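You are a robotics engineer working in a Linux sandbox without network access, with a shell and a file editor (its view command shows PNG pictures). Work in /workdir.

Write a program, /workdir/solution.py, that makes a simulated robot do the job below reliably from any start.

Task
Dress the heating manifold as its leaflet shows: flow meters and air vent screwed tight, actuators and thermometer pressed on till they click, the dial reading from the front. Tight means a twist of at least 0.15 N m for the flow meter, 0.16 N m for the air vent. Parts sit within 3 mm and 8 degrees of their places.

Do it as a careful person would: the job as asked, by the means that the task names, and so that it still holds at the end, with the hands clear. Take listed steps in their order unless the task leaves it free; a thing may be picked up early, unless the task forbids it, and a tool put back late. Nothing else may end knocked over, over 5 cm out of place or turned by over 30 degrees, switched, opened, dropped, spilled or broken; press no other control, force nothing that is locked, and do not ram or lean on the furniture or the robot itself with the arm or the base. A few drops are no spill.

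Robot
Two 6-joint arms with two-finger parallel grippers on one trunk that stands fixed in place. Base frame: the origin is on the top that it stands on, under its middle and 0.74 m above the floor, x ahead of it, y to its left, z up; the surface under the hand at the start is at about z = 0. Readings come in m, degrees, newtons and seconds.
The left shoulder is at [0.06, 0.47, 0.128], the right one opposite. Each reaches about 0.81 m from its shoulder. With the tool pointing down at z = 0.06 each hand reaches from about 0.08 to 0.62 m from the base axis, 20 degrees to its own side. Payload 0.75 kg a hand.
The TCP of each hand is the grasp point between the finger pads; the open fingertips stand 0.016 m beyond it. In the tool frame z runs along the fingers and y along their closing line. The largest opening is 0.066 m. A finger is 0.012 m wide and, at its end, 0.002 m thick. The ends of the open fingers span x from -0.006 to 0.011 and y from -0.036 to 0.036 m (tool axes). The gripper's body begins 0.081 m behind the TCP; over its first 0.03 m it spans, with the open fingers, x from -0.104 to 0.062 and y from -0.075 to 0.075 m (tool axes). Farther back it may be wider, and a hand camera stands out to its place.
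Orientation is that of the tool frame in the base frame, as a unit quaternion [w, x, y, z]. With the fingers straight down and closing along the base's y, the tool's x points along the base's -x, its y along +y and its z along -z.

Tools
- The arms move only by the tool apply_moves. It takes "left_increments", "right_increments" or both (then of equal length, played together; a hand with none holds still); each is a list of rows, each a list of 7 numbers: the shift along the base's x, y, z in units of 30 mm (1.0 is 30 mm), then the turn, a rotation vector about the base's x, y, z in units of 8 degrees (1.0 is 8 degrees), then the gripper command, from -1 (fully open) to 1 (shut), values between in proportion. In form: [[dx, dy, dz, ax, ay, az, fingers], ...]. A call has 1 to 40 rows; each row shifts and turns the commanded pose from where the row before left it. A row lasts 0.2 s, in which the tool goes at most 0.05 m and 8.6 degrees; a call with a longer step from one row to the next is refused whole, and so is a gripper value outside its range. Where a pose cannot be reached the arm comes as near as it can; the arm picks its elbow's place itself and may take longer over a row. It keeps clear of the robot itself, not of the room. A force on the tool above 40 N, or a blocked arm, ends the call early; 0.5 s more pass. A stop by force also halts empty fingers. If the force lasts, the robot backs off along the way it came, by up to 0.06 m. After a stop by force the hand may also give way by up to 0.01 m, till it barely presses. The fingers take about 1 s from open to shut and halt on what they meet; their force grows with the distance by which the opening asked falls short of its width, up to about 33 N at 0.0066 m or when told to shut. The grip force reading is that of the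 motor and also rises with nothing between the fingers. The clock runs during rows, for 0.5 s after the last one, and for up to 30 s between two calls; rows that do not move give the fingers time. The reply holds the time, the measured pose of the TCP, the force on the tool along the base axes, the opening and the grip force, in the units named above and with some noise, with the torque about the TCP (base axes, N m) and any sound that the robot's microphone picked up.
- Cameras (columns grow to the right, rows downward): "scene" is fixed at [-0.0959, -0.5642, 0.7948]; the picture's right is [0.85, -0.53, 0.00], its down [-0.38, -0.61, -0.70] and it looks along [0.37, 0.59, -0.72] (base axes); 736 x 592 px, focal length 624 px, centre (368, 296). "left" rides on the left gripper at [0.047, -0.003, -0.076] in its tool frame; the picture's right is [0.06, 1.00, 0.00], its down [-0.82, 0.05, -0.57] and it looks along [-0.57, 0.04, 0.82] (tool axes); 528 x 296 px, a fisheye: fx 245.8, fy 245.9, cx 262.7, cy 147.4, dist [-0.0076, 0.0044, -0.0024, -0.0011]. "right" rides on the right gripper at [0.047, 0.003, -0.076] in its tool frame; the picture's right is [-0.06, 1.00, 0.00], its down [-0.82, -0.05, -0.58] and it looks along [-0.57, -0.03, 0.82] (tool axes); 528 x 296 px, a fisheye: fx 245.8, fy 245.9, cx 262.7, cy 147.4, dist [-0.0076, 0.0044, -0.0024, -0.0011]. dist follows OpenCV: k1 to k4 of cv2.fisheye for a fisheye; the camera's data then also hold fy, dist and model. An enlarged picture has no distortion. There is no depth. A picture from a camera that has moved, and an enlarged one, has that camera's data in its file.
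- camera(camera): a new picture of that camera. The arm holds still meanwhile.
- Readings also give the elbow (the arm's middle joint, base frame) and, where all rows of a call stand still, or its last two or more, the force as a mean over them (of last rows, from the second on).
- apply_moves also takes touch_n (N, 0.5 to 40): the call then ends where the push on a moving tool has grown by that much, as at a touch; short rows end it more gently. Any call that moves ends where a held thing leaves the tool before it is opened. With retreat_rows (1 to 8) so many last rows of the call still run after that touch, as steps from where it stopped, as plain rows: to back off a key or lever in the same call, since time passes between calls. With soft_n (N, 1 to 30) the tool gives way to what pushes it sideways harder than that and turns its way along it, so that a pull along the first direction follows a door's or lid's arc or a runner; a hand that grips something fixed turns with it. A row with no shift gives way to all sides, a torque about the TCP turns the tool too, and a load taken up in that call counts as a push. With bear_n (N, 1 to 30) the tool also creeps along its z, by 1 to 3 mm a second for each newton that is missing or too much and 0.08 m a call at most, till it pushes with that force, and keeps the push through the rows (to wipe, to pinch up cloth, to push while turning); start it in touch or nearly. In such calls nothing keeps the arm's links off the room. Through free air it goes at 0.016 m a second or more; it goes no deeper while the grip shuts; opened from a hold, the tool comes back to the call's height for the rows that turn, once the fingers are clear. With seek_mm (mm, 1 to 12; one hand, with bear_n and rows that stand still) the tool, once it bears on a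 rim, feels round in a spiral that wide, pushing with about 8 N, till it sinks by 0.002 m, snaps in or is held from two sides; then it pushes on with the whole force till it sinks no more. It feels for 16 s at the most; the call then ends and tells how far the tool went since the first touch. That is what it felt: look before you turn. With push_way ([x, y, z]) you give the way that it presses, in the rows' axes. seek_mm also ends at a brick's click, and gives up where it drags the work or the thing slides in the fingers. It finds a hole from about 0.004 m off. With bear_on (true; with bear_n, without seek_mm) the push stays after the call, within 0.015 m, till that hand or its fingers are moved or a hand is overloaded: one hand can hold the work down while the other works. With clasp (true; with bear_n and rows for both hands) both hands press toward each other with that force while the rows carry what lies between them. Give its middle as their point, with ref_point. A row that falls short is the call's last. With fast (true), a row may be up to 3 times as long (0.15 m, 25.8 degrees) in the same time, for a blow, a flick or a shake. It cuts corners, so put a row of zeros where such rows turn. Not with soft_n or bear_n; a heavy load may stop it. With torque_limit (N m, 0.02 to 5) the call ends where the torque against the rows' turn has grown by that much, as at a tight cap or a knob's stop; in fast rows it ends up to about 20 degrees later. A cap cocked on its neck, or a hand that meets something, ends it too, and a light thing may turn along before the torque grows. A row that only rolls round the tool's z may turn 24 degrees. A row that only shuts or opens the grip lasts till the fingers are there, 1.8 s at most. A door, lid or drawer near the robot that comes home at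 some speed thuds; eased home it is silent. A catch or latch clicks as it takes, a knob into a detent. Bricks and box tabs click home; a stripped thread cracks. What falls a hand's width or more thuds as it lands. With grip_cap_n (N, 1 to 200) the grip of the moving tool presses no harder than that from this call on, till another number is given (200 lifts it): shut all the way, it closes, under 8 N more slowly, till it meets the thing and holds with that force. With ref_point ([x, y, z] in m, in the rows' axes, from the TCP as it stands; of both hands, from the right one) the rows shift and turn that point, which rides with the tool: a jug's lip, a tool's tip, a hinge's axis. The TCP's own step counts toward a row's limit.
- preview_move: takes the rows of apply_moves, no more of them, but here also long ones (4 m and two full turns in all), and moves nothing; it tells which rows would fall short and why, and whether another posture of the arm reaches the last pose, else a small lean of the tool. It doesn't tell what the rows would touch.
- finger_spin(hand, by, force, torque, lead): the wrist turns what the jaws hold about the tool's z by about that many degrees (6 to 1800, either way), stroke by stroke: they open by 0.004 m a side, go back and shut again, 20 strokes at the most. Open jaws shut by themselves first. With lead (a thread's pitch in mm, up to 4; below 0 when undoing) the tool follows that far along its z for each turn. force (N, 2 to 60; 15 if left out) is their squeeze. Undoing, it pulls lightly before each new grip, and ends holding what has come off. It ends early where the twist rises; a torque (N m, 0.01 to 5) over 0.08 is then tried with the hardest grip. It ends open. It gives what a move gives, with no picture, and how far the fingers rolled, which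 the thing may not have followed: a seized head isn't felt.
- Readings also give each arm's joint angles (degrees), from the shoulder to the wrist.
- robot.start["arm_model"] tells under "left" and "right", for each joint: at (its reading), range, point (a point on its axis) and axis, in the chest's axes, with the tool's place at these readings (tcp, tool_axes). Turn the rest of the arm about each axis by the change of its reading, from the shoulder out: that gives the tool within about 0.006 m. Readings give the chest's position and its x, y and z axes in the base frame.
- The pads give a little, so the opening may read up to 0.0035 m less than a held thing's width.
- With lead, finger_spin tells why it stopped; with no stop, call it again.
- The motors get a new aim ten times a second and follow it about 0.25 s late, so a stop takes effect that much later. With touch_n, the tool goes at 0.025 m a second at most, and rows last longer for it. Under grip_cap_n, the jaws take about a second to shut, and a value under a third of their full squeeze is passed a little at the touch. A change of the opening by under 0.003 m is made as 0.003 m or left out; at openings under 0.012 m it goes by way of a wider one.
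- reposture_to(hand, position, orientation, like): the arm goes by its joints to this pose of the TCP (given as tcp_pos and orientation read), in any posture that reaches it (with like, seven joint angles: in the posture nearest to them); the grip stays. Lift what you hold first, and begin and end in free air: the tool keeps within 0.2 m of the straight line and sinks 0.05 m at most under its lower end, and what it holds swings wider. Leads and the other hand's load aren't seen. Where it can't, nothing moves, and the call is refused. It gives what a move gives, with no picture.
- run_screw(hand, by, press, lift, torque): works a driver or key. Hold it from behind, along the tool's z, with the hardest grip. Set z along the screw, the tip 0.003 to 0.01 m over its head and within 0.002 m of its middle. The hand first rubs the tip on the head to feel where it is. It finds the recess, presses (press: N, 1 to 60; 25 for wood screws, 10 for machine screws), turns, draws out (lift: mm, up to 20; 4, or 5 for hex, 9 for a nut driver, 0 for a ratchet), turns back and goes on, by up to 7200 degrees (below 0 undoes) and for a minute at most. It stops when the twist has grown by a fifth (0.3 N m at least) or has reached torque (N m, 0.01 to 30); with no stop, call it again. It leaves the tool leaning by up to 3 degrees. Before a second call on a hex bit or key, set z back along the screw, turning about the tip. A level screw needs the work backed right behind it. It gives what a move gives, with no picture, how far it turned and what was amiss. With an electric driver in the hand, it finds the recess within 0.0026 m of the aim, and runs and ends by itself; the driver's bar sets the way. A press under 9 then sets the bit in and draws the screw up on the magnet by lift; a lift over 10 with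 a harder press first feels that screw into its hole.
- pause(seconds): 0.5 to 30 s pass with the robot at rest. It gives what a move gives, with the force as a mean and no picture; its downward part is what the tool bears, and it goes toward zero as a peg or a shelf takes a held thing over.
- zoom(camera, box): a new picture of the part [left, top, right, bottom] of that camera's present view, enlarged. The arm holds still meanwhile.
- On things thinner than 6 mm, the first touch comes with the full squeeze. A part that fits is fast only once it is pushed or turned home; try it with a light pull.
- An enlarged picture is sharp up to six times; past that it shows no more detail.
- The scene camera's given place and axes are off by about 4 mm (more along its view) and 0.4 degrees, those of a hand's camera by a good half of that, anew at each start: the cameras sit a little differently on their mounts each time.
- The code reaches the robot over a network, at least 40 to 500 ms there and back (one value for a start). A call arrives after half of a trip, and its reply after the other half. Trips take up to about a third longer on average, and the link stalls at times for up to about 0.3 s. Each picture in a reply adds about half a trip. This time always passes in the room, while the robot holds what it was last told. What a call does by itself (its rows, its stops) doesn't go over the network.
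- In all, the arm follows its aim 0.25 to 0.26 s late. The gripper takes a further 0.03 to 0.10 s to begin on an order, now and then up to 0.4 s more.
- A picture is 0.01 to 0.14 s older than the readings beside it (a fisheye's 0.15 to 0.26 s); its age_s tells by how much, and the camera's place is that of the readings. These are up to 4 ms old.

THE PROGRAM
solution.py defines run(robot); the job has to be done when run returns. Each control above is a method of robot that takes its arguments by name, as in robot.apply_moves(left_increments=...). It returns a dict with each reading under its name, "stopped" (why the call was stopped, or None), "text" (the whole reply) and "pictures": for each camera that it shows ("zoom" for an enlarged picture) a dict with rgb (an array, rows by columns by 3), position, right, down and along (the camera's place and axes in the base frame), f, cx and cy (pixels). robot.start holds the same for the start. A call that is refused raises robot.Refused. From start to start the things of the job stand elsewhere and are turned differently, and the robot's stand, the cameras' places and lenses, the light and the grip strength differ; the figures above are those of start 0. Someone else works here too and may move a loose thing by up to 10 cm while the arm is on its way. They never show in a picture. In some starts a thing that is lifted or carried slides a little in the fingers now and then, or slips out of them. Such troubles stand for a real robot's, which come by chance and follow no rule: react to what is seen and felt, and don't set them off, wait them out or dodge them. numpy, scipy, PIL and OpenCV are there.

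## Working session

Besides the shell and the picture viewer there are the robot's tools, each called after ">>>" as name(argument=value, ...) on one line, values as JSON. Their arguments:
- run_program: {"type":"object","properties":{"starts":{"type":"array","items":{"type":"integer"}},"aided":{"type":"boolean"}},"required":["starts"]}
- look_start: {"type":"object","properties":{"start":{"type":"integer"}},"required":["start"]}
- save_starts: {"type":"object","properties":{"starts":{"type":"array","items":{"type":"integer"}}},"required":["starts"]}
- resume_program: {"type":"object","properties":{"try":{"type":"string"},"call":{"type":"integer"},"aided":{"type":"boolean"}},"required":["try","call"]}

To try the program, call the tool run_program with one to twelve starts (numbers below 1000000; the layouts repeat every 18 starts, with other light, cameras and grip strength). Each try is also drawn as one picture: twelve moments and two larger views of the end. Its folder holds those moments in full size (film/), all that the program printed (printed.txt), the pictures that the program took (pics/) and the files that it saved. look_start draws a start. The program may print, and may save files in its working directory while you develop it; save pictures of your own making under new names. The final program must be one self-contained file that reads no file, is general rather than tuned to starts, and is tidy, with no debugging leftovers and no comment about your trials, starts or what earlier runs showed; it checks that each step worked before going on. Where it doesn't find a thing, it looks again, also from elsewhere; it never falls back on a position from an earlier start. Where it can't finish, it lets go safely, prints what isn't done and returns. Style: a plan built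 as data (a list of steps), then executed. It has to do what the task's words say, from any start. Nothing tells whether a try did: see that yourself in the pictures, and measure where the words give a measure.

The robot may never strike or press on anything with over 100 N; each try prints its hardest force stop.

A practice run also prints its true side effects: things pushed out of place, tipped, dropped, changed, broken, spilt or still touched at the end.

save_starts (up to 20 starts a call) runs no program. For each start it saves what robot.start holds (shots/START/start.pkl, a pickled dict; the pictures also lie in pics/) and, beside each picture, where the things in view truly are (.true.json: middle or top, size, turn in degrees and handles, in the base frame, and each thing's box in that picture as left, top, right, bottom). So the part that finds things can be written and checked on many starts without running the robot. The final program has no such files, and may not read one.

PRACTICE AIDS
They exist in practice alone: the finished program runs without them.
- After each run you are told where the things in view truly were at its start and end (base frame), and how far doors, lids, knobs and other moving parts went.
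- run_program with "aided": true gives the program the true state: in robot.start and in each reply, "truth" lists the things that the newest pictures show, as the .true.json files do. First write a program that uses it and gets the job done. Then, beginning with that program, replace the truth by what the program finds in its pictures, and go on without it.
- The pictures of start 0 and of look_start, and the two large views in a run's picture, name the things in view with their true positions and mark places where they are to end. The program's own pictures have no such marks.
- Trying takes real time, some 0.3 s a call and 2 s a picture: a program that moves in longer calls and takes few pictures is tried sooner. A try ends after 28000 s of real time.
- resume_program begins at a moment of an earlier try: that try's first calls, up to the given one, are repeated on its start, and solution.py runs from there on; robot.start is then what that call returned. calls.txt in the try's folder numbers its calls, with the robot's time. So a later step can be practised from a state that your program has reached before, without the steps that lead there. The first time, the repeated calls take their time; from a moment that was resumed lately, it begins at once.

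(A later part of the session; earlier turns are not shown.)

```bash
cd /workdir && cat src/h_bench.py src/j_plan.py
```

```text
# ---------------------------------------------------------------- room for the hands

HAND_BOXES = (((-19, -75, -98), (20, 75, -74)), ((20, -9, -93), (61, 9, -73)),
              ((-113, -22, -137), (-62, 22, -95)), ((-38, -26, -200), (31, 26, -85)))
LEANS = (0, *(way * lean for lean in (8, 16, 24, 32, 40, 48, 60, 75, 90, 105, 120, 135) for way in (1, -1)))
RIGHTING = (40, -40, 48, -48)                                  # leans that suit a part both lying and standing
SPINS = range(0, 360, 15)
STEEPEST = 52                                                  # degrees of the tool from the vertical
TRAVEL_FLOOR = 0.1                                             # clears every loose part, seen or not
APPROACH_GAP, RELEASE_GAP = 16 * MM, 9 * MM


def box_points(low, high, spacing):
    lines = [np.linspace(a, b, 1 + int(np.ceil((b - a) / spacing))) for a, b in zip(low, high)]
    points = np.stack(np.meshgrid(*lines), -1).reshape(-1, 3)
    return points[((points == low) | (points == high)).any(1)]


@lru_cache
def hand_points(width):
    """Points all over the hand, in the tool's frame."""
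    points = [box_points(low, high, 13) for low, high in HAND_BOXES]
    for z in range(16, -75, -6):
        back, front = (np.interp(z, [-75, -55, 16], edge) for edge in ([-19, -27, -1.4], [20, 29, 8.7]))
        inner, outer = np.interp(z, [-55, 16], [7, 0]), np.interp(z, [-55, -37, 16], [27, 25, 2])
        section = [(back, inner), (front, inner), (0.6 * back, outer), (3, outer), (0.85 * front, outer)]
        points.append([(x, side * (y + width / 2 / MM), z) for x, y in section for side in (1, -1)])
    return np.vstack(points) * MM


def grip(kind, lean, spin):
    """The tool's pose in a part's frame, spun about its axis and leant about the closing line."""
    rotation, angle = turn(UP, spin) @ turn(AXIS_Y, -lean) @ DOWN, np.radians(abs(lean))
    height = kind.tip + (6 * np.cos(angle) + 5 * np.sin(angle)) * MM if abs(lean) < STEEPEST else kind.middle
    pad = np.array([0 if lean == 0 and kind in SCREWED else 3.5, 0, 10]) * MM
    return pose(UP * height - rotation @ pad, rotation)


def backed(tool, distance):
    return tool @ pose((0, 0, -distance))


def standoff(kind):
    """How far back the open fingers stand just clear of a part."""
    return max(30 * MM, kind.height - kind.tip + 6 * MM)


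def approach_gap(part):
    """By how much the fingers open wider than a loose part; there is little room where one has fallen by its holder."""
    return RELEASE_GAP if part.kind in SCREWED and part.tilt > 20 else APPROACH_GAP


class Bench:
    """What is known to stand on the table, and the ways for the hands among it."""

    def __init__(self, rig):
        self.rig, self.board_place = rig, np.eye(4)
        self.loose, self.holders, self.mounted = [], [], {}
        self.chance, self.whim = np.random.default_rng(0), 0.0
        self.body, self.shunned, self.leaflet = Shape(), Shape(), Shape()
        self.body.cylinder((0, 0), 0, 600, 60)
        for arm in rig.arms:
            for height, radius in ((80, 100), (175, 80), (220, 70)):
                self.body.cylinder(arm.shoulder[:2] / MM, 0, height, radius)
            self.shunned.cylinder(arm.shoulder[:2] / MM, 0, 95, 126)
        self.leaflet.box((100, 0, 100), (200, 900, 400))

    @property
    def board(self):
        return self.rig.manifold() @ self.board_place

    def put_board(self, seen):
        self.board_place = inverse(self.rig.manifold()) @ pose([*seen[:2, 3], BOARD_TOP], turn(UP, heading(seen[:3, 0])))

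    def handiest(self, kind):
        """The loose parts of a kind; one that has failed twice waits, and one that stands comes before one that lies."""
        return sorted((part for part in self.loose if part.kind is kind),
                      key=lambda part: (part.tries // 2, part.tilt > 45, -part.tries, -part.evidence))

    def grounded(self, part, view):
        """A part that seems to reach into the board or the table, drawn out of it toward the camera."""
        points = carry(part.pose, part_points(part.kind))
        over_board = BOARD.distance(carry(inverse(self.board), points * [1, 1, 0] + UP * BOARD_TOP / 2)) < -4 * MM
        sight = view.pose[:3, 3] - part.middle
        depth = max(0, np.max(BOARD_TOP * over_board - points[:, 2]))
        return replace(part, pose=shifted(part.pose, sight * depth / sight[2]))

    def note_loose(self, kind, foot):
        """Remember where a part was left, or may have fallen; it is the next to be looked at."""
        self.loose.append(Part(kind, foot, evidence=np.inf))

    def note_holder(self, kind, foot):
        """Remember the empty holder that a part with a stem was drawn from."""
        if all(np.linalg.norm((known - foot)[:2, 3]) > 0.04 for _, known in self.holders):
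            self.holders.insert(0, (kind, foot))

    def blocks(self):
        """All holders, empty or not, as (shape, pose) pairs."""
        standing = [(part.kind, part.pose) for part in self.loose if part.kind in STEMMED and part.tilt < 10]
        return [(HOLDERS[kind], pose([*foot[:2, 3], 0], self.board[:3, :3])) for kind, foot in self.holders + standing]

    def fixtures(self, besides=None):
        """The manifold and what is on it, as (shape, pose) pairs."""
        manifold = self.rig.manifold()
        return [(MANIFOLD, manifold), *((port.kind.shape, manifold @ foot)
                                        for port, foot in self.mounted.items() if port is not besides)]

    def obstacles(self, besides=None):
        """All that the hands keep off; the leaflet is taken to lean back from anywhere behind the board."""
        board = self.board
        behind = unit(board[:3, 1] * np.sign(board[0, 1]))
        leaflet = pose(board[:3, 3] + 0.165 * behind, turn(UP, heading(behind)) @ turn(AXIS_Y, 17))
        return [*self.fixtures(besides), (self.body, np.eye(4)), (self.leaflet, leaflet),
                *((part.kind.shape, part.pose) for part in self.loose if part is not besides)]

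    def room(self, points, obstacles):
        """The least gap between the points and anything; the ground, well known, may come nearer."""
        ground = min(points[:, 2].min(), BOARD.distance(carry(inverse(self.board), points)).min())
        room = 3 * ground + 3 * MM
        for shape, where in obstacles:
            local = carry(inverse(where), points)
            local = local[shape.within(local, 0.04)]
            room = min(room, shape.distance(local).min() if len(local) else 0.04)
        return room

    def cramp(self, arm, tool, width):
        """How deep a hand seems, by its readings, to reach into the space round an arm's foot that it is kept from."""
        if np.linalg.norm((tool[:3, 3] - arm.shoulder)[:2]) > 0.26:
            return 0.0
        reading = forward(arm.shoulder, arm.joints_for(tool))
        return max(0.0, -self.shunned.distance(carry(reading, hand_points(width))).min())

    def cost(self, arm, tools, width, obstacles):
        """How hard it is for a hand to take all these poses, give or take a whim; infinite if it can't."""
        tilt = angle_between(tools[0][:3, 2], -UP)
        strain = max(arm.strain(tool) for tool in tools) if tilt < STEEPEST else np.inf
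        if strain == np.inf:
            return strain
        room = self.room(np.vstack([carry(tool, hand_points(width)) for tool in tools]), obstacles) / MM
        if room < 2.5:
            return np.inf
        cramp = max(self.cramp(arm, tool, width) for tool in tools) / MM
        return (strain + (tilt / 25) ** 2 + (max(0, 12 - room) / 4) ** 2 + (cramp / 3) ** 2
                + self.whim * self.chance.random())

    def grips(self, arm, kind, foot, rise, gap, besides, leans=LEANS):
        """{(lean, spin): cost} for the grips with which a hand can come to a part's pose, and lift it by rise."""
        obstacles, costs = self.obstacles(besides) + (self.blocks() if Part(kind, foot).tilt > 20 else []), {}
        for lean, spin in product(leans, SPINS):
            tool = foot @ grip(kind, lean, spin)
            tools = [tool, backed(tool, standoff(kind) / 2), backed(tool, standoff(kind)), shifted(tool, rise * UP)]
            costs[lean, spin] = self.cost(arm, tools, kind.width + gap, obstacles)
        return {key: cost for key, cost in costs.items() if cost < np.inf}

    def turning_grip(self, port, degrees):
        """(degrees, arm, (lean, spin)): the best grip for turning a part in its port by as much of that as it can."""
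        for most in (60, 30, 15):
            change, options = np.clip(degrees, -most, most), []
            for arm in self.rig.arms:
                starts, ends = (self.grips(arm, port.kind, self.rig.manifold() @ port.foot(port.seat, spin), 0,
                                           RELEASE_GAP, port) for spin in (0, change))
                options += [(cost + ends[key], arm, key) for key, cost in starts.items() if key in ends]
            if options:
                return change, *min(options, key=lambda option: option[0])[1:]
        raise Setback(f"no hand can take the {port.name}")

    def vantage(self, point, nearest=0.13):
        """The hand, and the pose for it, that best looks down on a point from a distance; None if there is none."""
        obstacles = self.obstacles()
        for distance in (nearest, nearest + 0.05):
            options = [(arm, backed(pose(point, turn(UP, spin) @ turn(AXIS_Y, lean) @ DOWN), distance))
                       for arm in self.rig.arms for lean in (0, 15, -15, 30, -30) for spin in range(0, 360, 30)]
            costs = [self.cost(arm, [tool, backed(tool, -0.02)], OPENING, obstacles) for arm, tool in options]
            if min(costs) < np.inf:
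                return options[np.argmin(costs)]
        return None

    def route(self, arm, goal, load=np.zeros((0, 3)), besides=None):
        """Waypoints up, across and down to a goal, as low as is clear; load: points of what the hand holds."""
        obstacles, points = self.obstacles(besides), np.vstack([hand_points(round(arm.width, 3)), load])

        def sweep(path):
            return np.vstack([carry(forward(arm.shoulder + arm.errors[6:9], joints + arm.errors[:6]), points)
                              for joints in path])

        start, options = arm.tool, []
        for via, height in product(([], [arm.hub]), np.arange(max(start[2, 3], goal[2, 3]), 0.33, 0.015)):
            way = [arm.within_reach(shifted(tool, UP * (height - tool[2, 3]))) for tool in (start, *via, goal)] + [goal]
            if any(arm.joints_for(tool) is None for tool in way):
                continue
            up, most, whole = (arm.path(way[:count], 0.015, ease=False) for count in (1, -1, len(way)))
            across = sweep(most[len(up) - 1:])
            if across[:, 2].min() > TRAVEL_FLOOR:
                ends = self.room(sweep(whole[1:len(up)] + whole[len(most):]), obstacles)
                allowed = min(self.room(carry(tool, points), obstacles) for tool in (start, goal))
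                options.append((min(self.room(across, obstacles), ends + max(14 * MM, 18 * MM - allowed)), way))
                if options[-1][0] > 16 * MM:
                    break
        room, way = max(options, key=lambda option: option[0], default=(0, None))
        if room < 6 * MM:
            raise Setback(f"the {arm.name} hand has no clear way to {goal[:3, 3].round(3)}")
        return way

    def free_places(self, part, rotations):
        """Yields poses in which a part, turned in one of these ways, rests freely on the board; the best first."""
        grid = level_grid(np.arange(-0.375, 0.38, 0.03), np.arange(-0.12, 0.125, 0.024), 0.02).reshape(-1, 3)
        grid, obstacles, points = carry(self.board, grid), self.obstacles(part) + self.blocks(), part_points(part.kind)
        room = np.min([shape.distance(carry(inverse(where), grid)) for shape, where in obstacles], 0)
        merit = np.minimum(room, 0.1) - 0.25 * np.linalg.norm(grid - part.middle, axis=1) - 0.1 * (room < 0.05)
        for spot, rotation in product([grid[i] for i in np.argsort(-merit) if room[i] > 0.02], rotations):
            foot = pose(spot, rotation) @ pose(-UP * part.kind.middle)
            foot = shifted(foot, UP * (BOARD_TOP - carry(foot, points)[:, 2].min()))
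            if self.room(carry(foot, points) + 3 * MM * UP, obstacles) > 8 * MM:
                yield foot

    def longest_stroke(self, port):
        """(arm, lean, spins): the widest clockwise sweep that a hand can make round a part in its port."""
        foot, obstacles, strokes = self.rig.manifold() @ port.foot(port.seat), self.obstacles(port), []
        for arm, lean in product(self.rig.arms, LEANS[:9]):
            spins = range(0, -720, -10)
            tools = [foot @ grip(port.kind, lean, spin) for spin in spins[:36]]
            clear = [self.cost(arm, [tool, shifted(tool, 6 * MM * UP), backed(tool, standoff(port.kind))],
                               port.kind.width + RELEASE_GAP, obstacles) < np.inf for tool in tools]
            for is_clear, run in groupby(spins, key=lambda spin: clear[-spin // 10 % 36]):
                run = list(run)
                if is_clear and len(run) > 3:
                    strokes.append((10 * len(run) - 4 * abs(lean), arm, lean, run))
        if not strokes:
            raise Setback(f"no hand can turn the {port.name}")
        return max(strokes, key=lambda stroke: stroke[0])[1:]


# ---------------------------------------------------------------- the plan

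TRIES = 7


@dataclass
class Step:
    """One of a Fitter's methods, and what it works on."""
    name: str
    action: object
    arguments: tuple = ()


def preparation(fitter):
    return [Step("find the manifold", fitter.find_manifold),
            *(Step(f"calibrate the {arm.name} arm", fitter.calibrate, (arm,)) for arm in fitter.rig.arms),
            Step("find the board", fitter.find_board),
            Step("find the parts", fitter.survey, ({FLOW_METER: 3, VENT: 1, RING: 3, ACTUATOR: 3, THERMOMETER: 1},))]


def far_first(fitter, ports):
    """Ports in the order in which the arm that brings their parts doesn't reach over what it has set."""
    parts = [part.middle for part in fitter.bench.handiest(ports[0].kind)] or [np.zeros(3)]
    arm = min(fitter.rig.arms, key=lambda arm: np.linalg.norm(arm.shoulder - np.mean(parts, 0)))
    return sorted(ports, key=lambda port: -np.linalg.norm((fitter.rig.manifold() @ port.foot(0))[:3, 3] - arm.shoulder))


def leaflet(fitter):
    """The leaflet's steps, in its order."""
    set_in, screw, press = ("set in", fitter.set_in), ("screw tight", fitter.screw), ("press home", fitter.press)
    stages = [(BOSSES, [set_in, screw]), ([END_BOSS], [set_in, screw]), (VALVES, [set_in]),
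              (COLLARS, [set_in, press]), ([POCKET], [set_in, press])]
    return [Step(f"{verb} the {port.name}", action, (port,))
            for ports, actions in stages for port in far_first(fitter, ports) for verb, action in actions]


def ending(fitter):
    return [Step("let go", fitter.recover), Step("draw the hands clear", fitter.park)]


def attempt(fitter, step):
    """Try a step till it is done, recovering from each setback and choosing more freely after it."""
    for setbacks in range(TRIES):
        fitter.bench.whim = 10 * setbacks
        try:
            if setbacks:
                fitter.recover()
            step.action(*step.arguments)
            return True
        except Setback as setback:
            print(f"{step.name}: {setback}")
    return False


def execute(fitter, steps):
    """Run steps in their order till one fails; gives those that aren't done."""
    for number, step in enumerate(steps):
        if not attempt(fitter, step):
            return steps[number:]
    return []


def run(robot):
    fitter = Fitter(robot)
    undone = execute(fitter, preparation(fitter))
    undone += leaflet(fitter) if undone else execute(fitter, leaflet(fitter))
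    undone += execute(fitter, ending(fitter))
    print("Not done: " + "; ".join(step.name for step in undone) if undone else "The manifold is dressed.")
```

```bash
cd /workdir && cat src/i_steps.py
```

```text
# ---------------------------------------------------------------- the steps of the job

OVERVIEWS = ((58, 0.28), (45, 0.25), (70, 0.3))                # degrees inward and m from a shoulder
BOARD_VIEWS = ((15, 0.3), (55, 0.24), (0, 0.22))
SURVEYS = (((55, 0.4), (55, 0.24), (15, 0.3)), ((74, 0.33), (30, 0.43), (-10, 0.2), (65, 0.47), (0, 0.43), (74, 0.2)))
CALIBRATION = ((0, 0.25, 0.25, 25, 0), (7, 0.08, 0.19, 0, 50), (0, 0.03, 0.2, 15, 0))
PUSHES = {ACTUATOR: (12, 17, 22, 27), THERMOMETER: (8, 12, 16)}  # N
SNUG, TIGHT = 0.16, 0.3                                        # N m, with the thread's own friction
MOST_TURNS, MOST_REGRIPS = 7, 5
LIFT, HOVER, CAUGHT, HOLDER_DEPTH = 25 * MM, 13 * MM, 2.5 * MM, 20 * MM
HOME, STRAIGHT = 3, 4                                          # mm over a seat; degrees that a dial may be turned


@dataclass
class Station:
    """Where a part is set down: its foot's pose there, how deep it goes in, and the port if it is one."""
    foot: np.ndarray
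    depth: float = 0.0
    port: Port = None


@dataclass
class Load:
    """A part in a hand: its pose in the tool's frame, where it was taken from and where it goes."""
    kind: Kind
    held: np.ndarray
    origin: Station
    goal: Station = None


def aligned(tool, load, foot):
    """The tool's pose, changed as little as needed to give its load the foot's place and axis."""
    part = tool @ load.held
    swing = turn_between(part[:3, 2], foot[:3, 2])
    if load.kind is THERMOMETER:
        twist = turn_vector(foot[:3, :3] @ (swing @ part[:3, :3]).T)
        swing = swing if np.linalg.norm(twist) > 25 else foot[:3, :3] @ part[:3, :3].T
    return shifted(turned(tool, swing, part[:3, 3]), foot[:3, 3] - part[:3, 3])


def askew(kind, foot):
    """How far a part on the manifold is turned from reading from the front."""
    return heading(foot[:3, 0]) if kind is THERMOMETER else 0.0


class Fitter:
    """Looks, takes, sets in, screws and presses; each step checks its work and raises Setback if it is amiss."""

    def __init__(self, robot):
        self.rig = Rig(robot)
        self.bench = Bench(self.rig)
        self.arm, self.load, self.doubted, self.pressed = None, None, None, set()

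    # moving about

    def park(self):
        if self.arm:
            self.go(self.arm, self.arm.rest)
            self.arm = None

    def use(self, arm):
        if arm is not self.arm:
            self.park()
        self.arm = arm

    def go(self, arm, goal, besides=None):
        self.use(arm)
        load = carry(self.load.held, part_points(self.load.kind)) if self.load else np.zeros((0, 3))
        arm.move(*self.bench.route(arm, goal, load, besides))

    def look_from(self, arm, tool, opening=OPENING, besides=None):
        self.go(arm, tool, besides)
        arm.open_to(opening)
        return self.rig.look(arm)

    def look_at(self, point, nearest=0.13):
        """A close view of a point from above, or None if no hand can take one."""
        vantage = self.bench.vantage(point, nearest)
        return vantage and self.look_from(*vantage)

    def grasp(self, kind, tool):
        """From just short of a grip, line up with it, go in and shut."""
        self.arm.settle(backed(tool, standoff(kind)), 4 * MM, 1)
        self.arm.settle(backed(tool, 0.6 * standoff(kind)), 1.5 * MM, 3)
        self.arm.move(tool, step=0.006)
        self.arm.settle(tool, 1.8 * MM, 2)
        self.shut_on(kind)

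    def shut_on(self, kind):
        self.arm.open_to(0)
        if not self.holds(kind):
            raise Setback(f"the fingers shut to {self.arm.width / MM:.0f} mm, which is not on the {kind.name}")

    def holds(self, kind):
        return -4.5 * MM < self.arm.width - kind.width < 2.5 * MM

    def let_go(self, kind):
        self.arm.restate()
        self.arm.open_to(kind.width + RELEASE_GAP)
        self.load = None
        self.arm.move(self.arm.within_reach(backed(self.arm.tool, standoff(kind))), step=0.01)

    # looking

    def find_manifold(self):
        """Find the manifold, from the scene camera or else from a hand."""
        for arm in self.rig.arms:
            arm.restate()
            arm.move(arm.within_reach(shifted(arm.tool, UP * max(0, 0.25 - arm.tool[2, 3]))), arm.rest)
        view = self.rig.picture("scene")
        fit = fit_manifold(view)
        for (inward, radius), arm in product(OVERVIEWS, self.rig.arms):
            if fit.support < 0.72:
                arm.move(arm.over(inward, radius, 0.25, 25))
                view = self.rig.look(arm)
                fit = fit_manifold(view)
                arm.move(arm.rest)
        if fit.support < 0.72:
            raise Setback("the manifold is nowhere in sight")
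        self.rig.put_manifold(view.pose @ fit.placed)
        self.bench.put_board(pose(self.rig.manifold()[:3, 3], turn(UP, 90)))

    def calibrate(self, arm):
        """Learn an arm's errors from its own fingers and from views of the manifold."""
        self.rig.learn_mount(arm)
        seen = 0
        for aside, back, z, tilt, roll in CALIBRATION:
            way = self.rig.manifold()[:3, 3] - arm.shoulder
            tool = arm.over(-arm.side * heading(way) - aside, np.hypot(*way[:2]) - back, z, tilt, roll)
            self.use(arm)
            arm.move(arm.within_reach(tool))
            view = self.rig.look(arm)
            start = None if seen else fit_manifold(view).placed
            seen += self.rig.learn_manifold(arm, view, start=start) is not None
        if seen < 2:
            raise Setback(f"the {arm.name} hand didn't get to see the manifold")

    def observe(self, view, expected=()):
        """Note the loose parts that a view shows, in place of those expected and of what else was known there."""
        found = [self.bench.grounded(part, view) for part in detect(view, self.bench.fixtures(), expected)]
        for new in found:
            new.tries = max((part.tries for part in self.bench.loose if part.among([new])), default=0)
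        self.bench.loose = found + [part for part in self.bench.loose if not part.among([*found, *expected])]
        return found

    def see_board(self, view, turns=(0,), span=0.1):
        """Fit the board near where it is taken to lie, turned by any of these degrees; tells whether it shows."""
        eye, slack = inverse(view.pose), 0.02 + np.radians(np.ptp(turns))
        guess = eye @ self.bench.board
        prior = gaussian_prior(guess, np.diag([0.035, 0.035, 0.002, 0.005, 0.005, slack]) ** 2)
        blockers = [(shape, eye @ where) for shape, where in self.bench.fixtures()]
        guesses = [guess @ pose(rotation=turn(UP, degrees)) for degrees in turns]
        fit = search_shape(view, BOARD, guesses, span * view.f, prior, blockers, tries=6)
        shows = fit.support > SEEN and fit.count > 35
        if shows:
            self.bench.put_board(view.pose @ fit.placed)
        return shows

    def find_board(self):
        """Find the board round the manifold, from above one of its ends."""
        for (inward, radius), arm in product(BOARD_VIEWS, self.rig.arms[::-1]):
            if self.see_board(self.look_from(arm, arm.over(inward, radius, 0.26)), range(-90, 90, 3), 0.16):
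                return
        raise Setback("the board under the manifold doesn't show")

    def search(self):
        """Yields at once, and then after each look over the table from another place."""
        yield
        for places, arm in product(SURVEYS, sorted(self.rig.arms, key=lambda arm: arm is not self.arm)):
            for inward, radius in places:
                roll = self.bench.chance.uniform(-15, 15)
                view = self.look_from(arm, arm.within_reach(arm.over(inward, radius, 0.26, 0, roll)))
                self.see_board(view)
                self.observe(view)
                yield

    def survey(self, wanted):
        """Search till so many of each kind are known; what stays unseen is looked for again when it is needed."""
        for _ in self.search():
            if all(len(self.bench.handiest(kind)) >= count for kind, count in wanted.items()):
                break

    def inspect(self, part):
        """Look closely where a part was; gives it as it lies now, or None."""
        part.tries += 1
        view = self.look_at(part.middle)
        found = self.observe(view, [part]) if view else []
        return min((new for new in found if new.kind is part.kind and new.among([part], 0.12)), default=None,
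                   key=lambda new: np.linalg.norm(new.middle - part.middle))

    def see_load(self, view):
        """Measure how the part sits in the fingers, if enough of it shows."""
        load, tool = self.load, self.arm.tool
        part = fit_part(view.lenient(), load.kind, [tool @ load.held], 10 * MM, self.bench.fixtures(),
                        (3, 1.2, 3, 1.5, 5, 1.5), tool[:3, :3])
        if part.support > 0.5:
            load.held = inverse(tool) @ part.pose

    def see_manifold(self, view):
        blockers = self.bench.fixtures()[1:]
        if self.load:
            blockers.append((self.load.kind.shape, self.arm.tool @ self.load.held))
        self.rig.loosen_manifold(1 * MM, 0.3)
        seen = self.rig.learn_manifold(self.arm, view, blockers)
        return self.rig.manifold() if seen is None else seen

    def see_mounted(self, port, view):
        """Measure how a part stands in its port; gives its height over its seat (mm), or None if it doesn't show."""
        manifold, known = self.see_manifold(view), self.bench.mounted[port]
        guesses = [manifold @ port.foot(height, heading(known[:3, 0]))
                   for height in np.linspace(port.seat, port.rest, 1 + round((port.rest - port.seat) / 3))]
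        part = fit_part(view.lenient(), port.kind, guesses, 8 * MM,
                        [(MANIFOLD, manifold), *self.bench.fixtures(port)[1:]], (1.5, 1.5, 3, 2, 2, 20))
        foot = inverse(manifold) @ part.pose
        if part.support < 0.5 or not port.holds(foot):
            return None
        self.bench.mounted[port] = port.foot(foot[2, 3] / MM, heading(foot[:3, 0]))
        return foot[2, 3] / MM - port.seat

    def measure(self, port, highest=np.inf):
        """See a part in its port from where the hand is, and from elsewhere if it doesn't show or seems too high."""
        height = self.see_mounted(port, self.rig.look(self.arm))
        if height is None or height > highest:
            view = self.look_at(carry(self.rig.manifold() @ self.bench.mounted[port], UP * port.kind.middle), 0.09)
            height = self.see_mounted(port, view) if view else height
        return height

    def confirm(self, port):
        """Check that a part stands in its port; if it doesn't, it counts as loose again."""
        self.doubted = None
        if self.measure(port) is None and not self.clicked():
            self.bench.note_loose(port.kind, self.rig.manifold() @ self.bench.mounted.pop(port))
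            raise Setback(f"the {port.name} isn't in its place")

    def clicked(self):
        """Whether the part that is being pressed on has been heard to click."""
        return self.rig.clicks > len(self.pressed)

    # taking and putting

    def stations(self, part, port):
        """Where to bring a part: to its port, else upright, else laid down so that it can be stood up next."""
        kind, bench = part.kind, self.bench
        if part.tilt < 45 or kind in STEMMED:
            yield Station(self.rig.manifold() @ port.foot(port.rest), (port.mouth - port.rest) * MM, port)
        yield from map(Station, bench.free_places(part, [np.eye(3)]))
        lying = [turn(UP, toward) @ turn(AXIS_Y, 90) for toward in range(0, 360, 45)]
        for foot in bench.free_places(part, lying if part.tilt > 45 else []):
            if any(len(bench.grips(arm, kind, foot, LIFT, APPROACH_GAP, part, RIGHTING)) > 2 for arm in self.rig.arms):
                yield Station(foot)

    def plan_move(self, part, port):
        """The best way to move a part on: (arm, grip, grip at the station, station), or None."""
        kind, bench = part.kind, self.bench
        takes = {arm: bench.grips(arm, kind, part.pose, LIFT, approach_gap(part), part) for arm in self.rig.arms}
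        for station in self.stations(part, port) if any(takes.values()) else ():
            options = []
            for arm in self.rig.arms:
                leans = {lean for lean, _ in takes[arm]}
                puts = bench.grips(arm, kind, station.foot, station.depth + HOVER, RELEASE_GAP, part, leans)
                options += [(first + second + 8 * (kind is THERMOMETER and here != there), arm, here, there)
                            for (here, first), (there, second) in product(takes[arm].items(), puts.items())
                            if here[0] == there[0]]
            if options:
                _, arm, here, there = min(options, key=lambda option: option[0])
                return arm, grip(kind, *here), grip(kind, *there), station
        return None

    def choose(self, port):
        """A loose part for a port, and its move. The search goes on while no known part can be taken."""
        tried = []
        for _ in self.search():
            for known in self.bench.handiest(port.kind):
                part = None if known.among(tried) else self.inspect(known)
                move = part and self.plan_move(part, port)
                if move:
                    return part, *move
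                tried += [known, part or known]
        raise Setback(f"there is no {port.kind.name} that a hand can take")

    def take(self, arm, part, hold):
        kind, others = part.kind, [(other.kind.shape, other.pose) for other in self.bench.loose if other is not part]
        view = self.look_from(arm, backed(part.pose @ hold, standoff(kind)), kind.width + approach_gap(part), part)
        guesses = [part.pose, *any_pose(kind, part.middle, view)]
        seen = self.bench.grounded(fit_resting(view, kind, guesses, 14 * MM, self.bench.fixtures() + others), view)
        swing = angle_between(seen.pose[:3, 2], part.pose[:3, 2])
        if seen.evidence < kind.least_evidence / 2 or swing > 15 or not seen.among([part], 12 * MM):
            self.observe(view)
            raise Setback(f"the {kind.name} isn't where it was")
        foot = pose(seen.pose[:3, 3], turn_between(part.pose[:3, 2], seen.pose[:3, 2]) @ part.pose[:3, :3])
        self.grasp(kind, foot @ hold)
        in_holder = kind in STEMMED and part.tilt < 10 and foot[2, 3] < 0.04
        self.load = Load(kind, inverse(arm.tool) @ seen.pose, Station(seen.pose, HOLDER_DEPTH * in_holder))
        self.bench.loose.remove(part)
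        if in_holder:
            self.bench.note_holder(kind, foot)
        arm.move(shifted(arm.tool, LIFT * UP), step=0.008)

    def aim(self, tool):
        """Hold the load over its station; gives the tool's pose that brings it home."""
        arm, load, port, foot = self.arm, self.load, self.load.goal.port, self.load.goal.foot
        for _ in range(4):
            view = self.rig.look(arm)
            self.see_load(view)
            tool = aligned(tool, load, self.see_manifold(view) @ port.foot(port.rest) if port else foot)
            if port and self.bench.room(carry(tool, hand_points(load.kind.width)), self.bench.obstacles()) < 0:
                raise Setback(f"the {load.kind.name} has slid too far in the fingers")
            hover = shifted(tool, (load.goal.depth + HOVER) * UP)
            if arm.miss(hover) < 5 * MM:
                break
            arm.move(hover, step=0.01)
        return tool

    def sink(self, tool):
        """Go down to a pose, aiming a little deeper; tells whether the load let the hand get there."""
        for _ in range(2):
            self.arm.move(shifted(tool, -1.5 * MM * UP), step=0.003)
            if self.arm.tool[2, 3] - tool[2, 3] < CAUGHT or self.clicked():
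                return True
        return False

    def lower(self, tool, depth):
        """Bring the load down; tells whether it went in. A stem that catches is tried nearer, a sleeve felt on."""
        arm, inward = self.arm, unit((self.arm.shoulder - tool[:3, 3]) * [1, 1, 0])
        for aside in (np.zeros(3), *(turn(UP, degrees) @ inward * 1.4 * MM for degrees in (45, -45))):
            above, entering, home = (shifted(tool, aside + height * UP) for height in (depth + 4 * MM, depth - 6 * MM, 0))
            arm.move(above, step=0.005)
            arm.settle(above, 1 * MM, 2)
            if (depth < 7 * MM or self.sink(entering)) and self.sink(home) or not depth:
                return True
            if self.load.kind not in STEMMED:
                arm.feel_in()
                return arm.tool[2, 3] - tool[2, 3] < CAUGHT or self.clicked()
        return False

    def push_home(self, kind, tool):
        """Press harder and harder; tells whether the part has clicked."""
        tool = shifted(tool, (self.arm.tool - tool)[:3, 3] * [1, 1, 0])
        for force in PUSHES[kind]:
            if not self.clicked():
                self.arm.move(tool, push=force)
        return self.clicked()

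    def entered(self, port, tool):
        """Whether the load is truly in its port: a push fit that stands straight has to click, all else is looked at."""
        arm, load = self.arm, self.load
        if load.kind in PUSHES and abs(askew(load.kind, inverse(self.rig.manifold()) @ arm.tool @ load.held)) < STRAIGHT:
            return self.push_home(load.kind, tool)
        view = self.rig.look(arm)
        self.see_load(view)
        return port.holds(inverse(self.see_manifold(view)) @ arm.tool @ load.held) or self.clicked()

    def put(self, hold, station):
        """Carry the load to a station, set it in and let go, looking anew whenever it catches on the rim."""
        arm, tool, hover = self.arm, station.foot @ hold, (station.depth + HOVER) * UP
        self.load.goal = station
        self.go(arm, shifted(tool, hover))
        for _ in range(3):
            tool = self.aim(tool)
            if self.lower(tool, station.depth) and (not station.port or self.entered(station.port, tool)):
                return self.release()
            arm.move(shifted(tool, hover), step=0.005)
        raise Setback(f"the {self.load.kind.name} doesn't go in")

    def release(self):
        """Leave the load where it stands."""
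        arm, load, port = self.arm, self.load, self.load.goal.port
        foot = arm.tool @ load.held
        if port:
            self.bench.mounted[port] = port.foot(port.rest, heading((inverse(self.rig.manifold()) @ foot)[:3, 0]))
        else:
            self.bench.note_loose(load.kind, foot)
        self.let_go(load.kind)
        if port:
            self.confirm(port)

    def set_in(self, port):
        """Bring a loose part to its port, by way of the table if it has to be stood up first."""
        for _ in range(MOST_REGRIPS):
            if port in self.bench.mounted:
                return
            part, arm, here, there, station = self.choose(port)
            self.take(arm, part, here)
            self.put(there, station)
        if port not in self.bench.mounted:
            raise Setback(f"the {port.kind.name} won't stand up")

    # fastening

    def regrip(self, arm, port, hold):
        """Take hold of a part that stands in its port; gives the manifold's pose."""
        kind = port.kind
        view = self.look_from(arm, backed(self.rig.manifold() @ hold, standoff(kind)), kind.width + RELEASE_GAP, port)
        manifold, self.doubted = self.see_manifold(view), port
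        self.grasp(kind, manifold @ hold)
        self.doubted = None
        return manifold

    def stroke(self, tools, tight):
        """Turn through the poses, in small steps once the twist rises; tells whether the part came tight."""
        arm, snug = self.arm, 0
        if not arm.sweep(tools[1:], 12, torque_limit=SNUG)["stopped"] and arm.twist < SNUG:
            return False
        for tool in tools[min(np.argmin([arm.miss(tool) for tool in tools]) + 1, len(tools) - 1):]:
            arm.sweep([tool], 12)
            snug += arm.twist > SNUG
            if arm.twist > tight or snug > 10:
                return True
        return False

    def screw(self, port):
        """Screw a part that stands in its port tight, stroke by stroke."""
        self.set_in(port)
        kind, (arm, lean, spins) = port.kind, self.bench.longest_stroke(port)
        spins = np.linspace(spins[0], spins[-1], 1 + (spins[0] - spins[-1]) // 6)
        holds = [port.foot(port.seat + 2) @ grip(kind, lean, spin) for spin in spins]
        for count in range(int(MOST_TURNS * 360 / np.ptp(spins)) + 1):
            if count % 6 == 0:
                tools = self.regrip(arm, port, holds[0]) @ holds
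            else:
                arm.open_to(kind.width + RELEASE_GAP)
                arm.sweep(tools[-2::-1], 23)
                arm.settle(tools[0], 2 * MM, 2)
                self.shut_on(kind)
            tight = self.stroke(tools, TIGHT + 0.3 * np.sin(np.radians(abs(lean))))
            if tight or count % 6 == 5:
                self.let_go(kind)
            if tight and (self.measure(port, HOME) or 0) > HOME:
                raise Setback(f"the {port.name} binds before it is home")
            if tight:
                return
        raise Setback(f"the {port.name} doesn't come tight")

    def adjust(self, port):
        """Take a push fit in its port again, turn it toward straight, and once it is so press it home."""
        kind, stands = port.kind, self.bench.mounted[port]
        wanted, height = -askew(kind, stands), np.clip(stands[2, 3] / MM, port.seat, port.rest)
        change, arm, key = self.bench.turning_grip(port, wanted)
        holds = [port.foot(height, spin) @ grip(kind, *key) for spin in np.linspace(0, change, 9)]
        tools = self.regrip(arm, port, holds[0]) @ holds
        arm.move(*tools[1:])
        self.bench.mounted[port] = port.foot(height, change - wanted)
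        if change == wanted:
            self.push_home(kind, tools[-1])
        self.let_go(kind)
        self.confirm(port)

    def press(self, port):
        """See to it that a push fit has clicked, and that a dial reads from the front."""
        self.set_in(port)
        for _ in range(MOST_REGRIPS):
            if self.clicked() and abs(askew(port.kind, self.bench.mounted[port])) < STRAIGHT:
                self.pressed.add(port)
                return
            self.adjust(port)
        raise Setback(f"the {port.name} is turned askew" if self.clicked() else f"the {port.name} doesn't click")

    # after a setback

    def put_back(self):
        """Set the load down where it came from, or else, turned as it was there, on a free spot."""
        load, hold, foot = self.load, inverse(self.load.held), self.load.origin.foot
        stations = [load.origin] * (load.goal is not load.origin)
        stations += map(Station, self.bench.free_places(Part(load.kind, foot), [foot[:3, :3]]))
        obstacles = self.bench.obstacles()
        self.put(hold, next((station for station in stations if np.isfinite(
            self.bench.cost(self.arm, [station.foot @ hold], load.kind.width + RELEASE_GAP, obstacles))), load.origin))

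    def recover(self):
        """Set down what the hand carries, or let go of what it grips, draw it clear, and settle any doubt."""
        arm, load = self.arm, self.load
        if arm is None:
            return
        arm.restate()
        if load and self.clicked():
            self.release()
        elif load and self.holds(load.kind):
            self.put_back()
        elif load:
            self.bench.note_loose(load.kind, resting(load.kind, arm.tool[:3, 3]))
            self.load = None
        if arm.fingers > 0.9:
            arm.open_to(arm.width + RELEASE_GAP)
            arm.move(arm.within_reach(backed(arm.tool, 0.04 * (arm.tool[2, 3] < 0.17))), step=0.01)
        if self.doubted:
            self.confirm(self.doubted)
```

```bash
cd /workdir && cat src/t_log.py; cat tmp/fake.py; cat tmp/st.py; cat tmp/t.sh; cat tmp/ed.py
```

```text
# ================================================================ debugging harness (not part of the final file)
import pickle, io, traceback, time, functools, os
np.set_printoptions(suppress=True, precision=1, linewidth=200)
RESUME = None        # (run folder, call number)
STOP_AFTER = None    # name of the last step to run
CAP, TRIES = 3000, 6
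GO_ON = True         # go on after a failed step
DROP = {'flow meter': 2, 'air vent': 2, 'dial thermometer': 1}
SKIP = ('screw', 'actuator', 'adapter ring')
class G: log = []; snaps = {}; depth = 0; n = 0; out = None; truth = []; rig = None; t = 0; pic = None; lastpic = 0
def note(*a):
    print(f"{G.n:4d} {G.t:6.0f} " + "  " * G.depth + " ".join(str(x) for x in a), file=G.out, flush=True)
def extra(r):
    return " | ".join(l for l in r["text"].split("\n") if l and not l.startswith(("left_", "right_", "time_s", "chest", "left joints", "right joints", "truth")) and "cx and cy" not in l)[:300]
_call = Rig.call
def call(self, control, **kw):
    try:
        r = _call(self, control, **kw)
    except Setback as e:
        note("REFUSED", e); raise
    G.n += 1; G.t = r.get("time_s", G.t); G.rig = self
    keep = {k: v for k, v in r.items() if k != "pictures"}
    keep["pictures"] = {k: {a: b for a, b in p.items() if a != "rgb"} for k, p in (r.get("pictures") or {}).items()}
    if keep["pictures"]: G.truth = r.get("truth", []); G.lastpic = G.n
    G.log.append(dict(n=G.n, call=control, kw=kw, r=keep, manifold=self.manifold(), state={
        a.name: dict(joints=a.joints, tool=a.tool, camera=a.camera, width=a.width, twist=a.twist, command=a.command) for a in self.arms}))
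    if r.get("stopped") or "heard" in r["text"] or "out of reach" in r["text"] or "seek_mm" in kw: note("!!", extra(r).replace("; the commanded pose is now the measured one", ""))
    if time.time() - G.t0 > CAP: note("CAP"); raise Enough
    return r
Rig.call = call
def tru(kind, P):
    c = carry(P, UP * kind.height / 2); ts = [t for t in G.truth if t["name"] == kind.name]
    if not ts: return ""
    t = min(ts, key=lambda t: np.linalg.norm(np.array(t["centre"]) - c))
    return f"err {(c - t['centre']) * 1000} truetilt {t['tilt']:.0f}" + (f" dyaw {wrap(heading(P[:3, 0]) - t['yaw']):.1f}" if kind is THERMOMETER else "")
def brief(x):
    if isinstance(x, Part): return f"<{x.kind.name} {x.middle * 1000} tilt {x.tilt:.0f} sup {x.support:.2f} ev {x.evidence:.0f} {tru(x.kind, x.pose)}>"
    if isinstance(x, (Port, Kind, Arm)): return x.name
    if isinstance(x, Station): return brief(x.foot) + (" port" if x.port else f" depth {x.depth}")
    if isinstance(x, np.ndarray) and x.shape == (4, 4): return f"{x[:3, 3] * 1000}/{angle_between(x[:3, 2], UP):.0f}"
    if isinstance(x, (list, tuple)): return "(" + ", ".join(brief(y) for y in x[:6]) + ")"
    if isinstance(x, float): return f"{x:.3f}"
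    if isinstance(x, (View, dict)): return "-"
    return str(x)[:40]
def traced(cls, name, args=True, after=None, entry=True):
    f = getattr(cls, name)
    @functools.wraps(f)
    def g(self, *a, **k):
        if entry: note(name, brief(a) if args else "")
        G.depth += entry
        try: r = f(self, *a, **k)
        except Setback as e:
            if not getattr(e, "told", 0): note("SETBACK in", name, e); e.told = 1
            raise
        finally: G.depth -= entry
        if after: note(" " * entry + name + " ->", after(self, a, r))
        return r
    setattr(cls, name, g)
def man_err(M):
    ts = [t for t in G.truth if t["name"] == "heating manifold"]
    return "" if not ts or M is None else f"err {(M[:3, 3] - [*ts[0]['centre'][:2], BOARD_TOP]) * 1000} {wrap(heading(M[:3, 0]) - ts[0]['yaw']):.1f}"
def force(a): return np.array([e for e in G.log if "left_tcp_pos" in e["r"]][-1]["r"][a.name + "_wrist_force"])
for name in ("find_manifold", "calibrate", "survey", "inspect", "take", "put", "aim", "recover", "put_back", "adjust", "park"): traced(Fitter, name, args=name in ("calibrate", "take", "inspect"))
traced(Fitter, "push_home", entry=False, after=lambda s, a, r: f"{r} off {(s.arm.tool[:3, 3] - a[1][:3, 3]) * 1000} F {force(s.arm)}")
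traced(Fitter, "entered", entry=False, after=lambda s, a, r: f"{r} foot {(inverse(s.rig.manifold()) @ s.arm.tool @ s.load.held)[:3, 3] * 1000 - [*a[0].xy, a[0].rest]}")
traced(Fitter, "sink", entry=False, after=lambda s, a, r: f"{r} off {(s.arm.tool[:3, 3] - a[0][:3, 3]) * 1000} F {force(s.arm)}")
traced(Fitter, "observe", entry=False, after=lambda s, a, r: "\n" .join([""] + [" " * 22 + brief(p) for p in r]))
traced(Fitter, "plan_move", entry=False, after=lambda s, a, r: r and f"{r[0].name} lean {angle_between(r[1][:3, 2], -UP):.0f} to {brief(r[3])}")
traced(Fitter, "shut_on", entry=False, after=lambda s, a, r: f"{s.arm.width * 1000:.1f} {brief(s.arm.tool)}")
traced(Fitter, "see_load", entry=False, after=lambda s, a, r: f"held {s.load.held[:3, 3] * 1000} axis {s.load.held[:3, 2] * 57.3}")
traced(Fitter, "see_mounted", entry=False, after=lambda s, a, r: f"{a[0].name} {brief(r)} above seat, spin {heading(s.bench.mounted[a[0]][:3, 0]):.1f}")
traced(Fitter, "lower", entry=False, after=lambda s, a, r: f"{r}")
traced(Fitter, "stroke", entry=False, after=lambda s, a, r: f"{r} twist {s.arm.twist:.2f} off {(s.arm.tool[:3, 3] - min(a[0], key=s.arm.miss)[:3, 3]) * 1000} F {force(s.arm)}")
traced(Fitter, "go", entry=False)
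traced(Arm, "sweep", entry=False, after=lambda s, a, r: f"n {len(a[0])} roll {s.joints[5]:.0f} twist {s.twist:.2f} miss {s.miss(a[0][-1]) * 1000:.1f}")
traced(Bench, "longest_stroke", entry=False, after=lambda s, a, r: f"{r[0].name} lean {r[1]} {r[2][0] - r[2][-1]}")
traced(Rig, "learn", entry=False, after=lambda s, a, r: f"sup {r.support:.2f} n {r.count} " + (man_err(s.manifold()) if a[1] is MANIFOLD else ""))
_fit_part = fit_part
G.quiet = False
def fit_part(view, kind, guesses, *a, **k):
    r = _fit_part(view, kind, guesses, *a, **k)
    if not G.quiet:
        note("fit", brief(r), "moved", (r.middle - carry(guesses[0], UP * kind.middle)) * 1000)
        G.log[-1].setdefault("fits", []).append(dict(kind=kind.name, pose=r.pose, guesses=guesses, args=(a[0], a[2], *a[3:]), eye=view.pose,
            blockers=[(next((k.name for k in KINDS if k.shape is s), "manifold"), w) for s, w in a[1]]))
    return r
_detect = detect
def detect(view, blockers, expected=()):
    G.quiet = True
    try: r = _detect(view, blockers, expected)
    finally: G.quiet = False
    G.log[-1].setdefault("fits", []).extend(dict(kind=p.kind.name, pose=p.pose, eye=view.pose, blockers=[]) for p in r)
    return r
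def named():
    d = {k.name + "#k": k for k in KINDS}; d.update({p.name + "#p": p for p in (*BOSSES, END_BOSS, *VALVES, *COLLARS, POCKET)})
    d.update({k: v for k, v in globals().items() if isinstance(v, type) and v.__module__ == __name__}); return d
def freeze(x, robot):
    ids = {id(v): k for k, v in named().items()}; ids[id(robot)] = "robot"
    class P(pickle.Pickler):
        def persistent_id(self, o): return ids.get(id(o))
    b = io.BytesIO(); P(b).dump(x); return b.getvalue()
def thaw(data, robot):
    d = named(); d["robot"] = robot
    class U(pickle.Unpickler):
        def persistent_load(self, k): return d[k]
    f = U(io.BytesIO(data)).load()
    for a in f.rig.arms: a.errors = f.rig.state[f.rig.slots[a]]
    return f
class Enough(Exception): pass
_attempt = attempt
def attempt(fitter, step):
    if any(w in step.name for w in SKIP) or step.name in G.done: return True
    G.snaps[G.n] = (list(G.done), freeze(fitter, fitter.rig.robot))
    note("=====", step.name); G.depth = 1; t, c = time.time(), time.process_time()
    r = _attempt(fitter, step); G.depth = 0; G.done.append(step.name)
    note(f"===== {'done' if r else 'FAILED'} real {time.time() - t:.0f} s cpu {time.process_time() - c:.0f} s")
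    pickle.dump(dict(log=G.log, snaps=G.snaps), open("log.pkl", "wb"))
    if step.name == STOP_AFTER: raise Enough
    if not r and step.name.startswith("set in"): G.done += [v + step.name[6:] for v in ("screw tight", "press home")]
    if not r and step.arguments and isinstance(step.arguments[0], Port) and GO_ON:
        print("FAILED", step.name); fitter.pressed = set(range(fitter.rig.clicks))
        return _attempt(fitter, Step("let go", fitter.recover))
    return r
_put = Fitter.put
def put(self, hold, station):
    if G.drop.get(self.load.kind.name) and station.port:
        G.drop[self.load.kind.name] -= 1; arm = self.arm; rng = np.random.default_rng(G.n)
        arm.move(arm.within_reach(shifted(arm.tool, [*rng.uniform(-0.008, 0.008, 2), rng.uniform(0.005, 0.05)])))
        arm.open_to(arm.width + 8 * MM); arm.open_to(0); note("PRACTICE DROP"); raise Setback("practice drop")
    return _put(self, hold, station)
Fitter.put = put
_run = run
def run(robot):
    global Fitter
    G.out = open("trace.txt", "w"); G.log = []; G.snaps = {}; G.done = []; G.drop = dict(DROP); G.n = 0; t0 = G.t0 = time.time(); keep = Fitter
    if RESUME:
        G.n = RESUME[1]; G.done, data = pickle.load(open(f"/workdir/runs/{RESUME[0]}/log.pkl", "rb"))["snaps"][G.n]
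        f = thaw(data, robot); Fitter = lambda robot: f
        _a = globals()["attempt"]
        def once(fitter, step): globals()["Fitter"] = keep; return _a(fitter, step)
        globals()["attempt"] = once
    try: _run(robot)
    except Enough: pass
    except Exception: note(traceback.format_exc()); print(traceback.format_exc()[-600:])
    finally: pickle.dump(dict(log=G.log, snaps=G.snaps), open("log.pkl", "wb"))
    print(f"calls {G.n} sim {G.t:.0f} s real {time.time() - t0:.0f} s")
"""Kinematic dry run of the plan with truth in place of pictures."""
from logs import *
from multiprocessing import Pool
import io, contextlib, traceback
m=load('a_head','b_kin','c_fit','d_arm','e_parts','f_rig','g_find','h_bench','i_steps','j_plan')
MM=m.MM
class V: pose=m.pose([0.3,0,0.3])
def things(s):
    T=[]
    for f in glob.glob(f'/workdir/shots/{s}/pics/*.true.json'):
        d=json.load(open(f)); d=d['things'] if isinstance(d,dict) else d
        T+=[t for t in d if not any(u['name']==t['name'] and u['centre']==t['centre'] for u in T)]
    return T
def trial(s):
    seed=s//100; s%=100
    rng=np.random.default_rng(seed); T=things(s); out=[]
    class R: start=pickle.load(open(f'/workdir/shots/{s}/start.pkl','rb')); Refused=KeyError
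    F=m.Fitter(R); rig,B=F.rig,F.bench
    M=[t for t in T if t['name']=='heating manifold'][0]; K=[t for t in T if 'board' in t['name']][0]
    rig.state[-3:]=[*M['centre'][:2],M['yaw']]; B.board_place=m.inverse(rig.manifold())@m.pose([*K['centre'][:2],0.009],m.turn(m.UP,K['yaw']))
    for a in rig.arms: a.errors[:6]=rng.normal(0,1,6)*[1,.3,.3,2,1.3,2.5]; a.joints=a.joints_for(a.rest)
    for t in T:
        for k in m.KINDS:
            if t['name']==k.name:
                tow=rng.uniform(0,360)
                if k is m.RING: tow=180 if abs(t['centre'][0]-K['centre'][0])>0.13 else 90
                Rm=m.turn(m.UP,t['yaw']) if t['tilt']<6 else m.turn(m.UP,tow)@m.turn(m.AXIS_Y,t['tilt'])
                B.loose.append(m.Part(k,m.pose(t['centre'],Rm)@m.pose([0,0,-k.height/2]),1,100))
    if len(B.loose)<11: out.append(f'only {len(B.loose)} parts')
    def move(self,*w,step=0.04,push=0,**o):
        self.joints=self.path(w,step)[-1]; rig.clicks+=push>7; return {'stopped':None}
    m.Arm.sweep=lambda self,t,p,**o:move(self,*t)
    m.Arm.move=move; m.Arm.restate=lambda self:None
    def open_to(self,w): self.width=w; self.fingers=1-2*w/0.066
    m.Arm.open_to=open_to
    F.shut_on=lambda k:setattr(F.arm,'width',k.width); rig.look=lambda a:V
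    F.see_load=lambda v:None; F.see_manifold=lambda v:rig.manifold(); F.search=lambda:iter([0])
    def sm(port,v): B.mounted[port][2,3]=port.seat*MM; return 0.0
    F.see_mounted=sm; F.stroke=lambda tools,t:(F.arm.move(*tools),True)[1]
    F.observe=lambda v,e=():list(e); m.fit_resting=lambda v,k,g,s,b:m.Part(k,g[0],1,999)
    pm=F.plan_move
    def plan_move(part,port):
        r=pm(part,port)
        if r is None: out.append(f'{port.name[:4]}{port.name[-1]}:none'); return r
        lean=m.angle_between(r[1][:3,2],-m.UP); to='' if r[3].port else ('>up' if r[3].foot[2,2]>0.9 else '>lay')
        out.append(f'{port.name[:3]}{port.name[-1]}:{r[0].name[0]}{lean:.0f}{to}'); return r
    F.plan_move=plan_move; ls=B.longest_stroke
    def longest(port): r=ls(port); out.append(f'({r[0].name[0]}{r[1]} {r[2][0]-r[2][-1]})'); return r
    B.longest_stroke=longest; buf=io.StringIO(); t0=time.time()
    with contextlib.redirect_stdout(buf):
        try: und=m.execute(F,m.leaflet(F))
        except Exception: und=[]; print(traceback.format_exc())
    L=buf.getvalue().strip().split('\n')
    return f'{s}: {time.time()-t0:.0f}s '+' '.join(out[:34])+''.join('\n     '+l for l in list(dict.fromkeys(L))[:8] if l)+(f'\n   UNDONE {[u.name for u in und]}' if und else '')
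if __name__=='__main__':
    for r in Pool(2).imap(trial,[int(a) for a in sys.argv[1:]] or range(18)): print(r,flush=True)
"""per-step summary of a batch: calls, sim seconds, sinks"""
import re,sys,glob,collections
import numpy as np
K=collections.defaultdict(list); T=collections.defaultdict(list)
for f in sorted(glob.glob(f'/workdir/runs/{sys.argv[1]}_start*/trace.txt')):
    s=f.split('start')[1].split('/')[0]; cur=None; seq=''
    for l in open(f):
        m=re.match(r' *(\d+) +(\d+) +(.*)',l)
        if not m: continue
        n,t,x=int(m[1]),int(m[2]),m[3]
        if x.startswith('=====') and not re.match('===== (done|FAILED)',x): cur=x[6:]; t0=t; seq=''
        elif x.startswith('====='):
            k=re.sub(r' \d$','',cur); T[k].append((t-t0,int(x.split()[3]),int(x.split()[6])))
            if seq: K[k].append(s+':'+seq)
        elif x.startswith('sink'): z=float(x.split('[')[1].split(']')[0].split()[2]); seq+='.' if 'True' in x else f'x{z:.0f}'
        elif x.startswith('entered') and 'False' in x: seq+='E'
        elif 'since the first touch' in x: seq+='S'
        elif x.startswith('push_home'): seq+='P' if 'True' in x else 'p'
        elif x.startswith('lower') and 'False' in x: seq+='|'
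        elif x.startswith('SETBACK'): seq+='!'
for k,v in T.items(): v=np.array(v); print(f'{k:32s} n {len(v)} sim med {np.median(v[:,0]):.0f} max {v[:,0].max()} real {np.median(v[:,1]):.0f} cpu {np.median(v[:,2]):.0f}')
for k,v in K.items(): print(k,' '.join(x[:40] for x in v if re.search('[xESp!]',x)), f'(clean {sum(not re.search("[xESp!]",x) for x in v)})')
#!/bin/bash
awk -v a=$2 -v b=$3 '/^ *[0-9]+ +[0-9]+ /{n=$1} n>=a && n<=b' /workdir/runs/$1/trace.txt | grep -vE "^ *[0-9]+ +[0-9]+ +(survey|park|put|aim|recover|sweep ->|see_load ->)" | sed -E 's/^ *([0-9]+) +[0-9]+ +/\1 /; s/ +/ /g; s/\[ /[/g; s/truetilt/tt/; s/adapter |dial //' | cut -c1-${4:-150}
def sub(p,old,new):
    p='/workdir/src/'+p+'.py'; s=open(p).read(); assert s.count(old)==1,(p,old,s.count(old)); open(p,'w').write(s.replace(old,new))
def between(p,a,b,new):
    p='/workdir/src/'+p+'.py'; s=open(p).read(); assert s.count(a)==1,(p,a,s.count(a)); i=s.index(a); j=s.index(b,i+1) if b else len(s); open(p,'w').write(s[:i]+new+s[j:])
```

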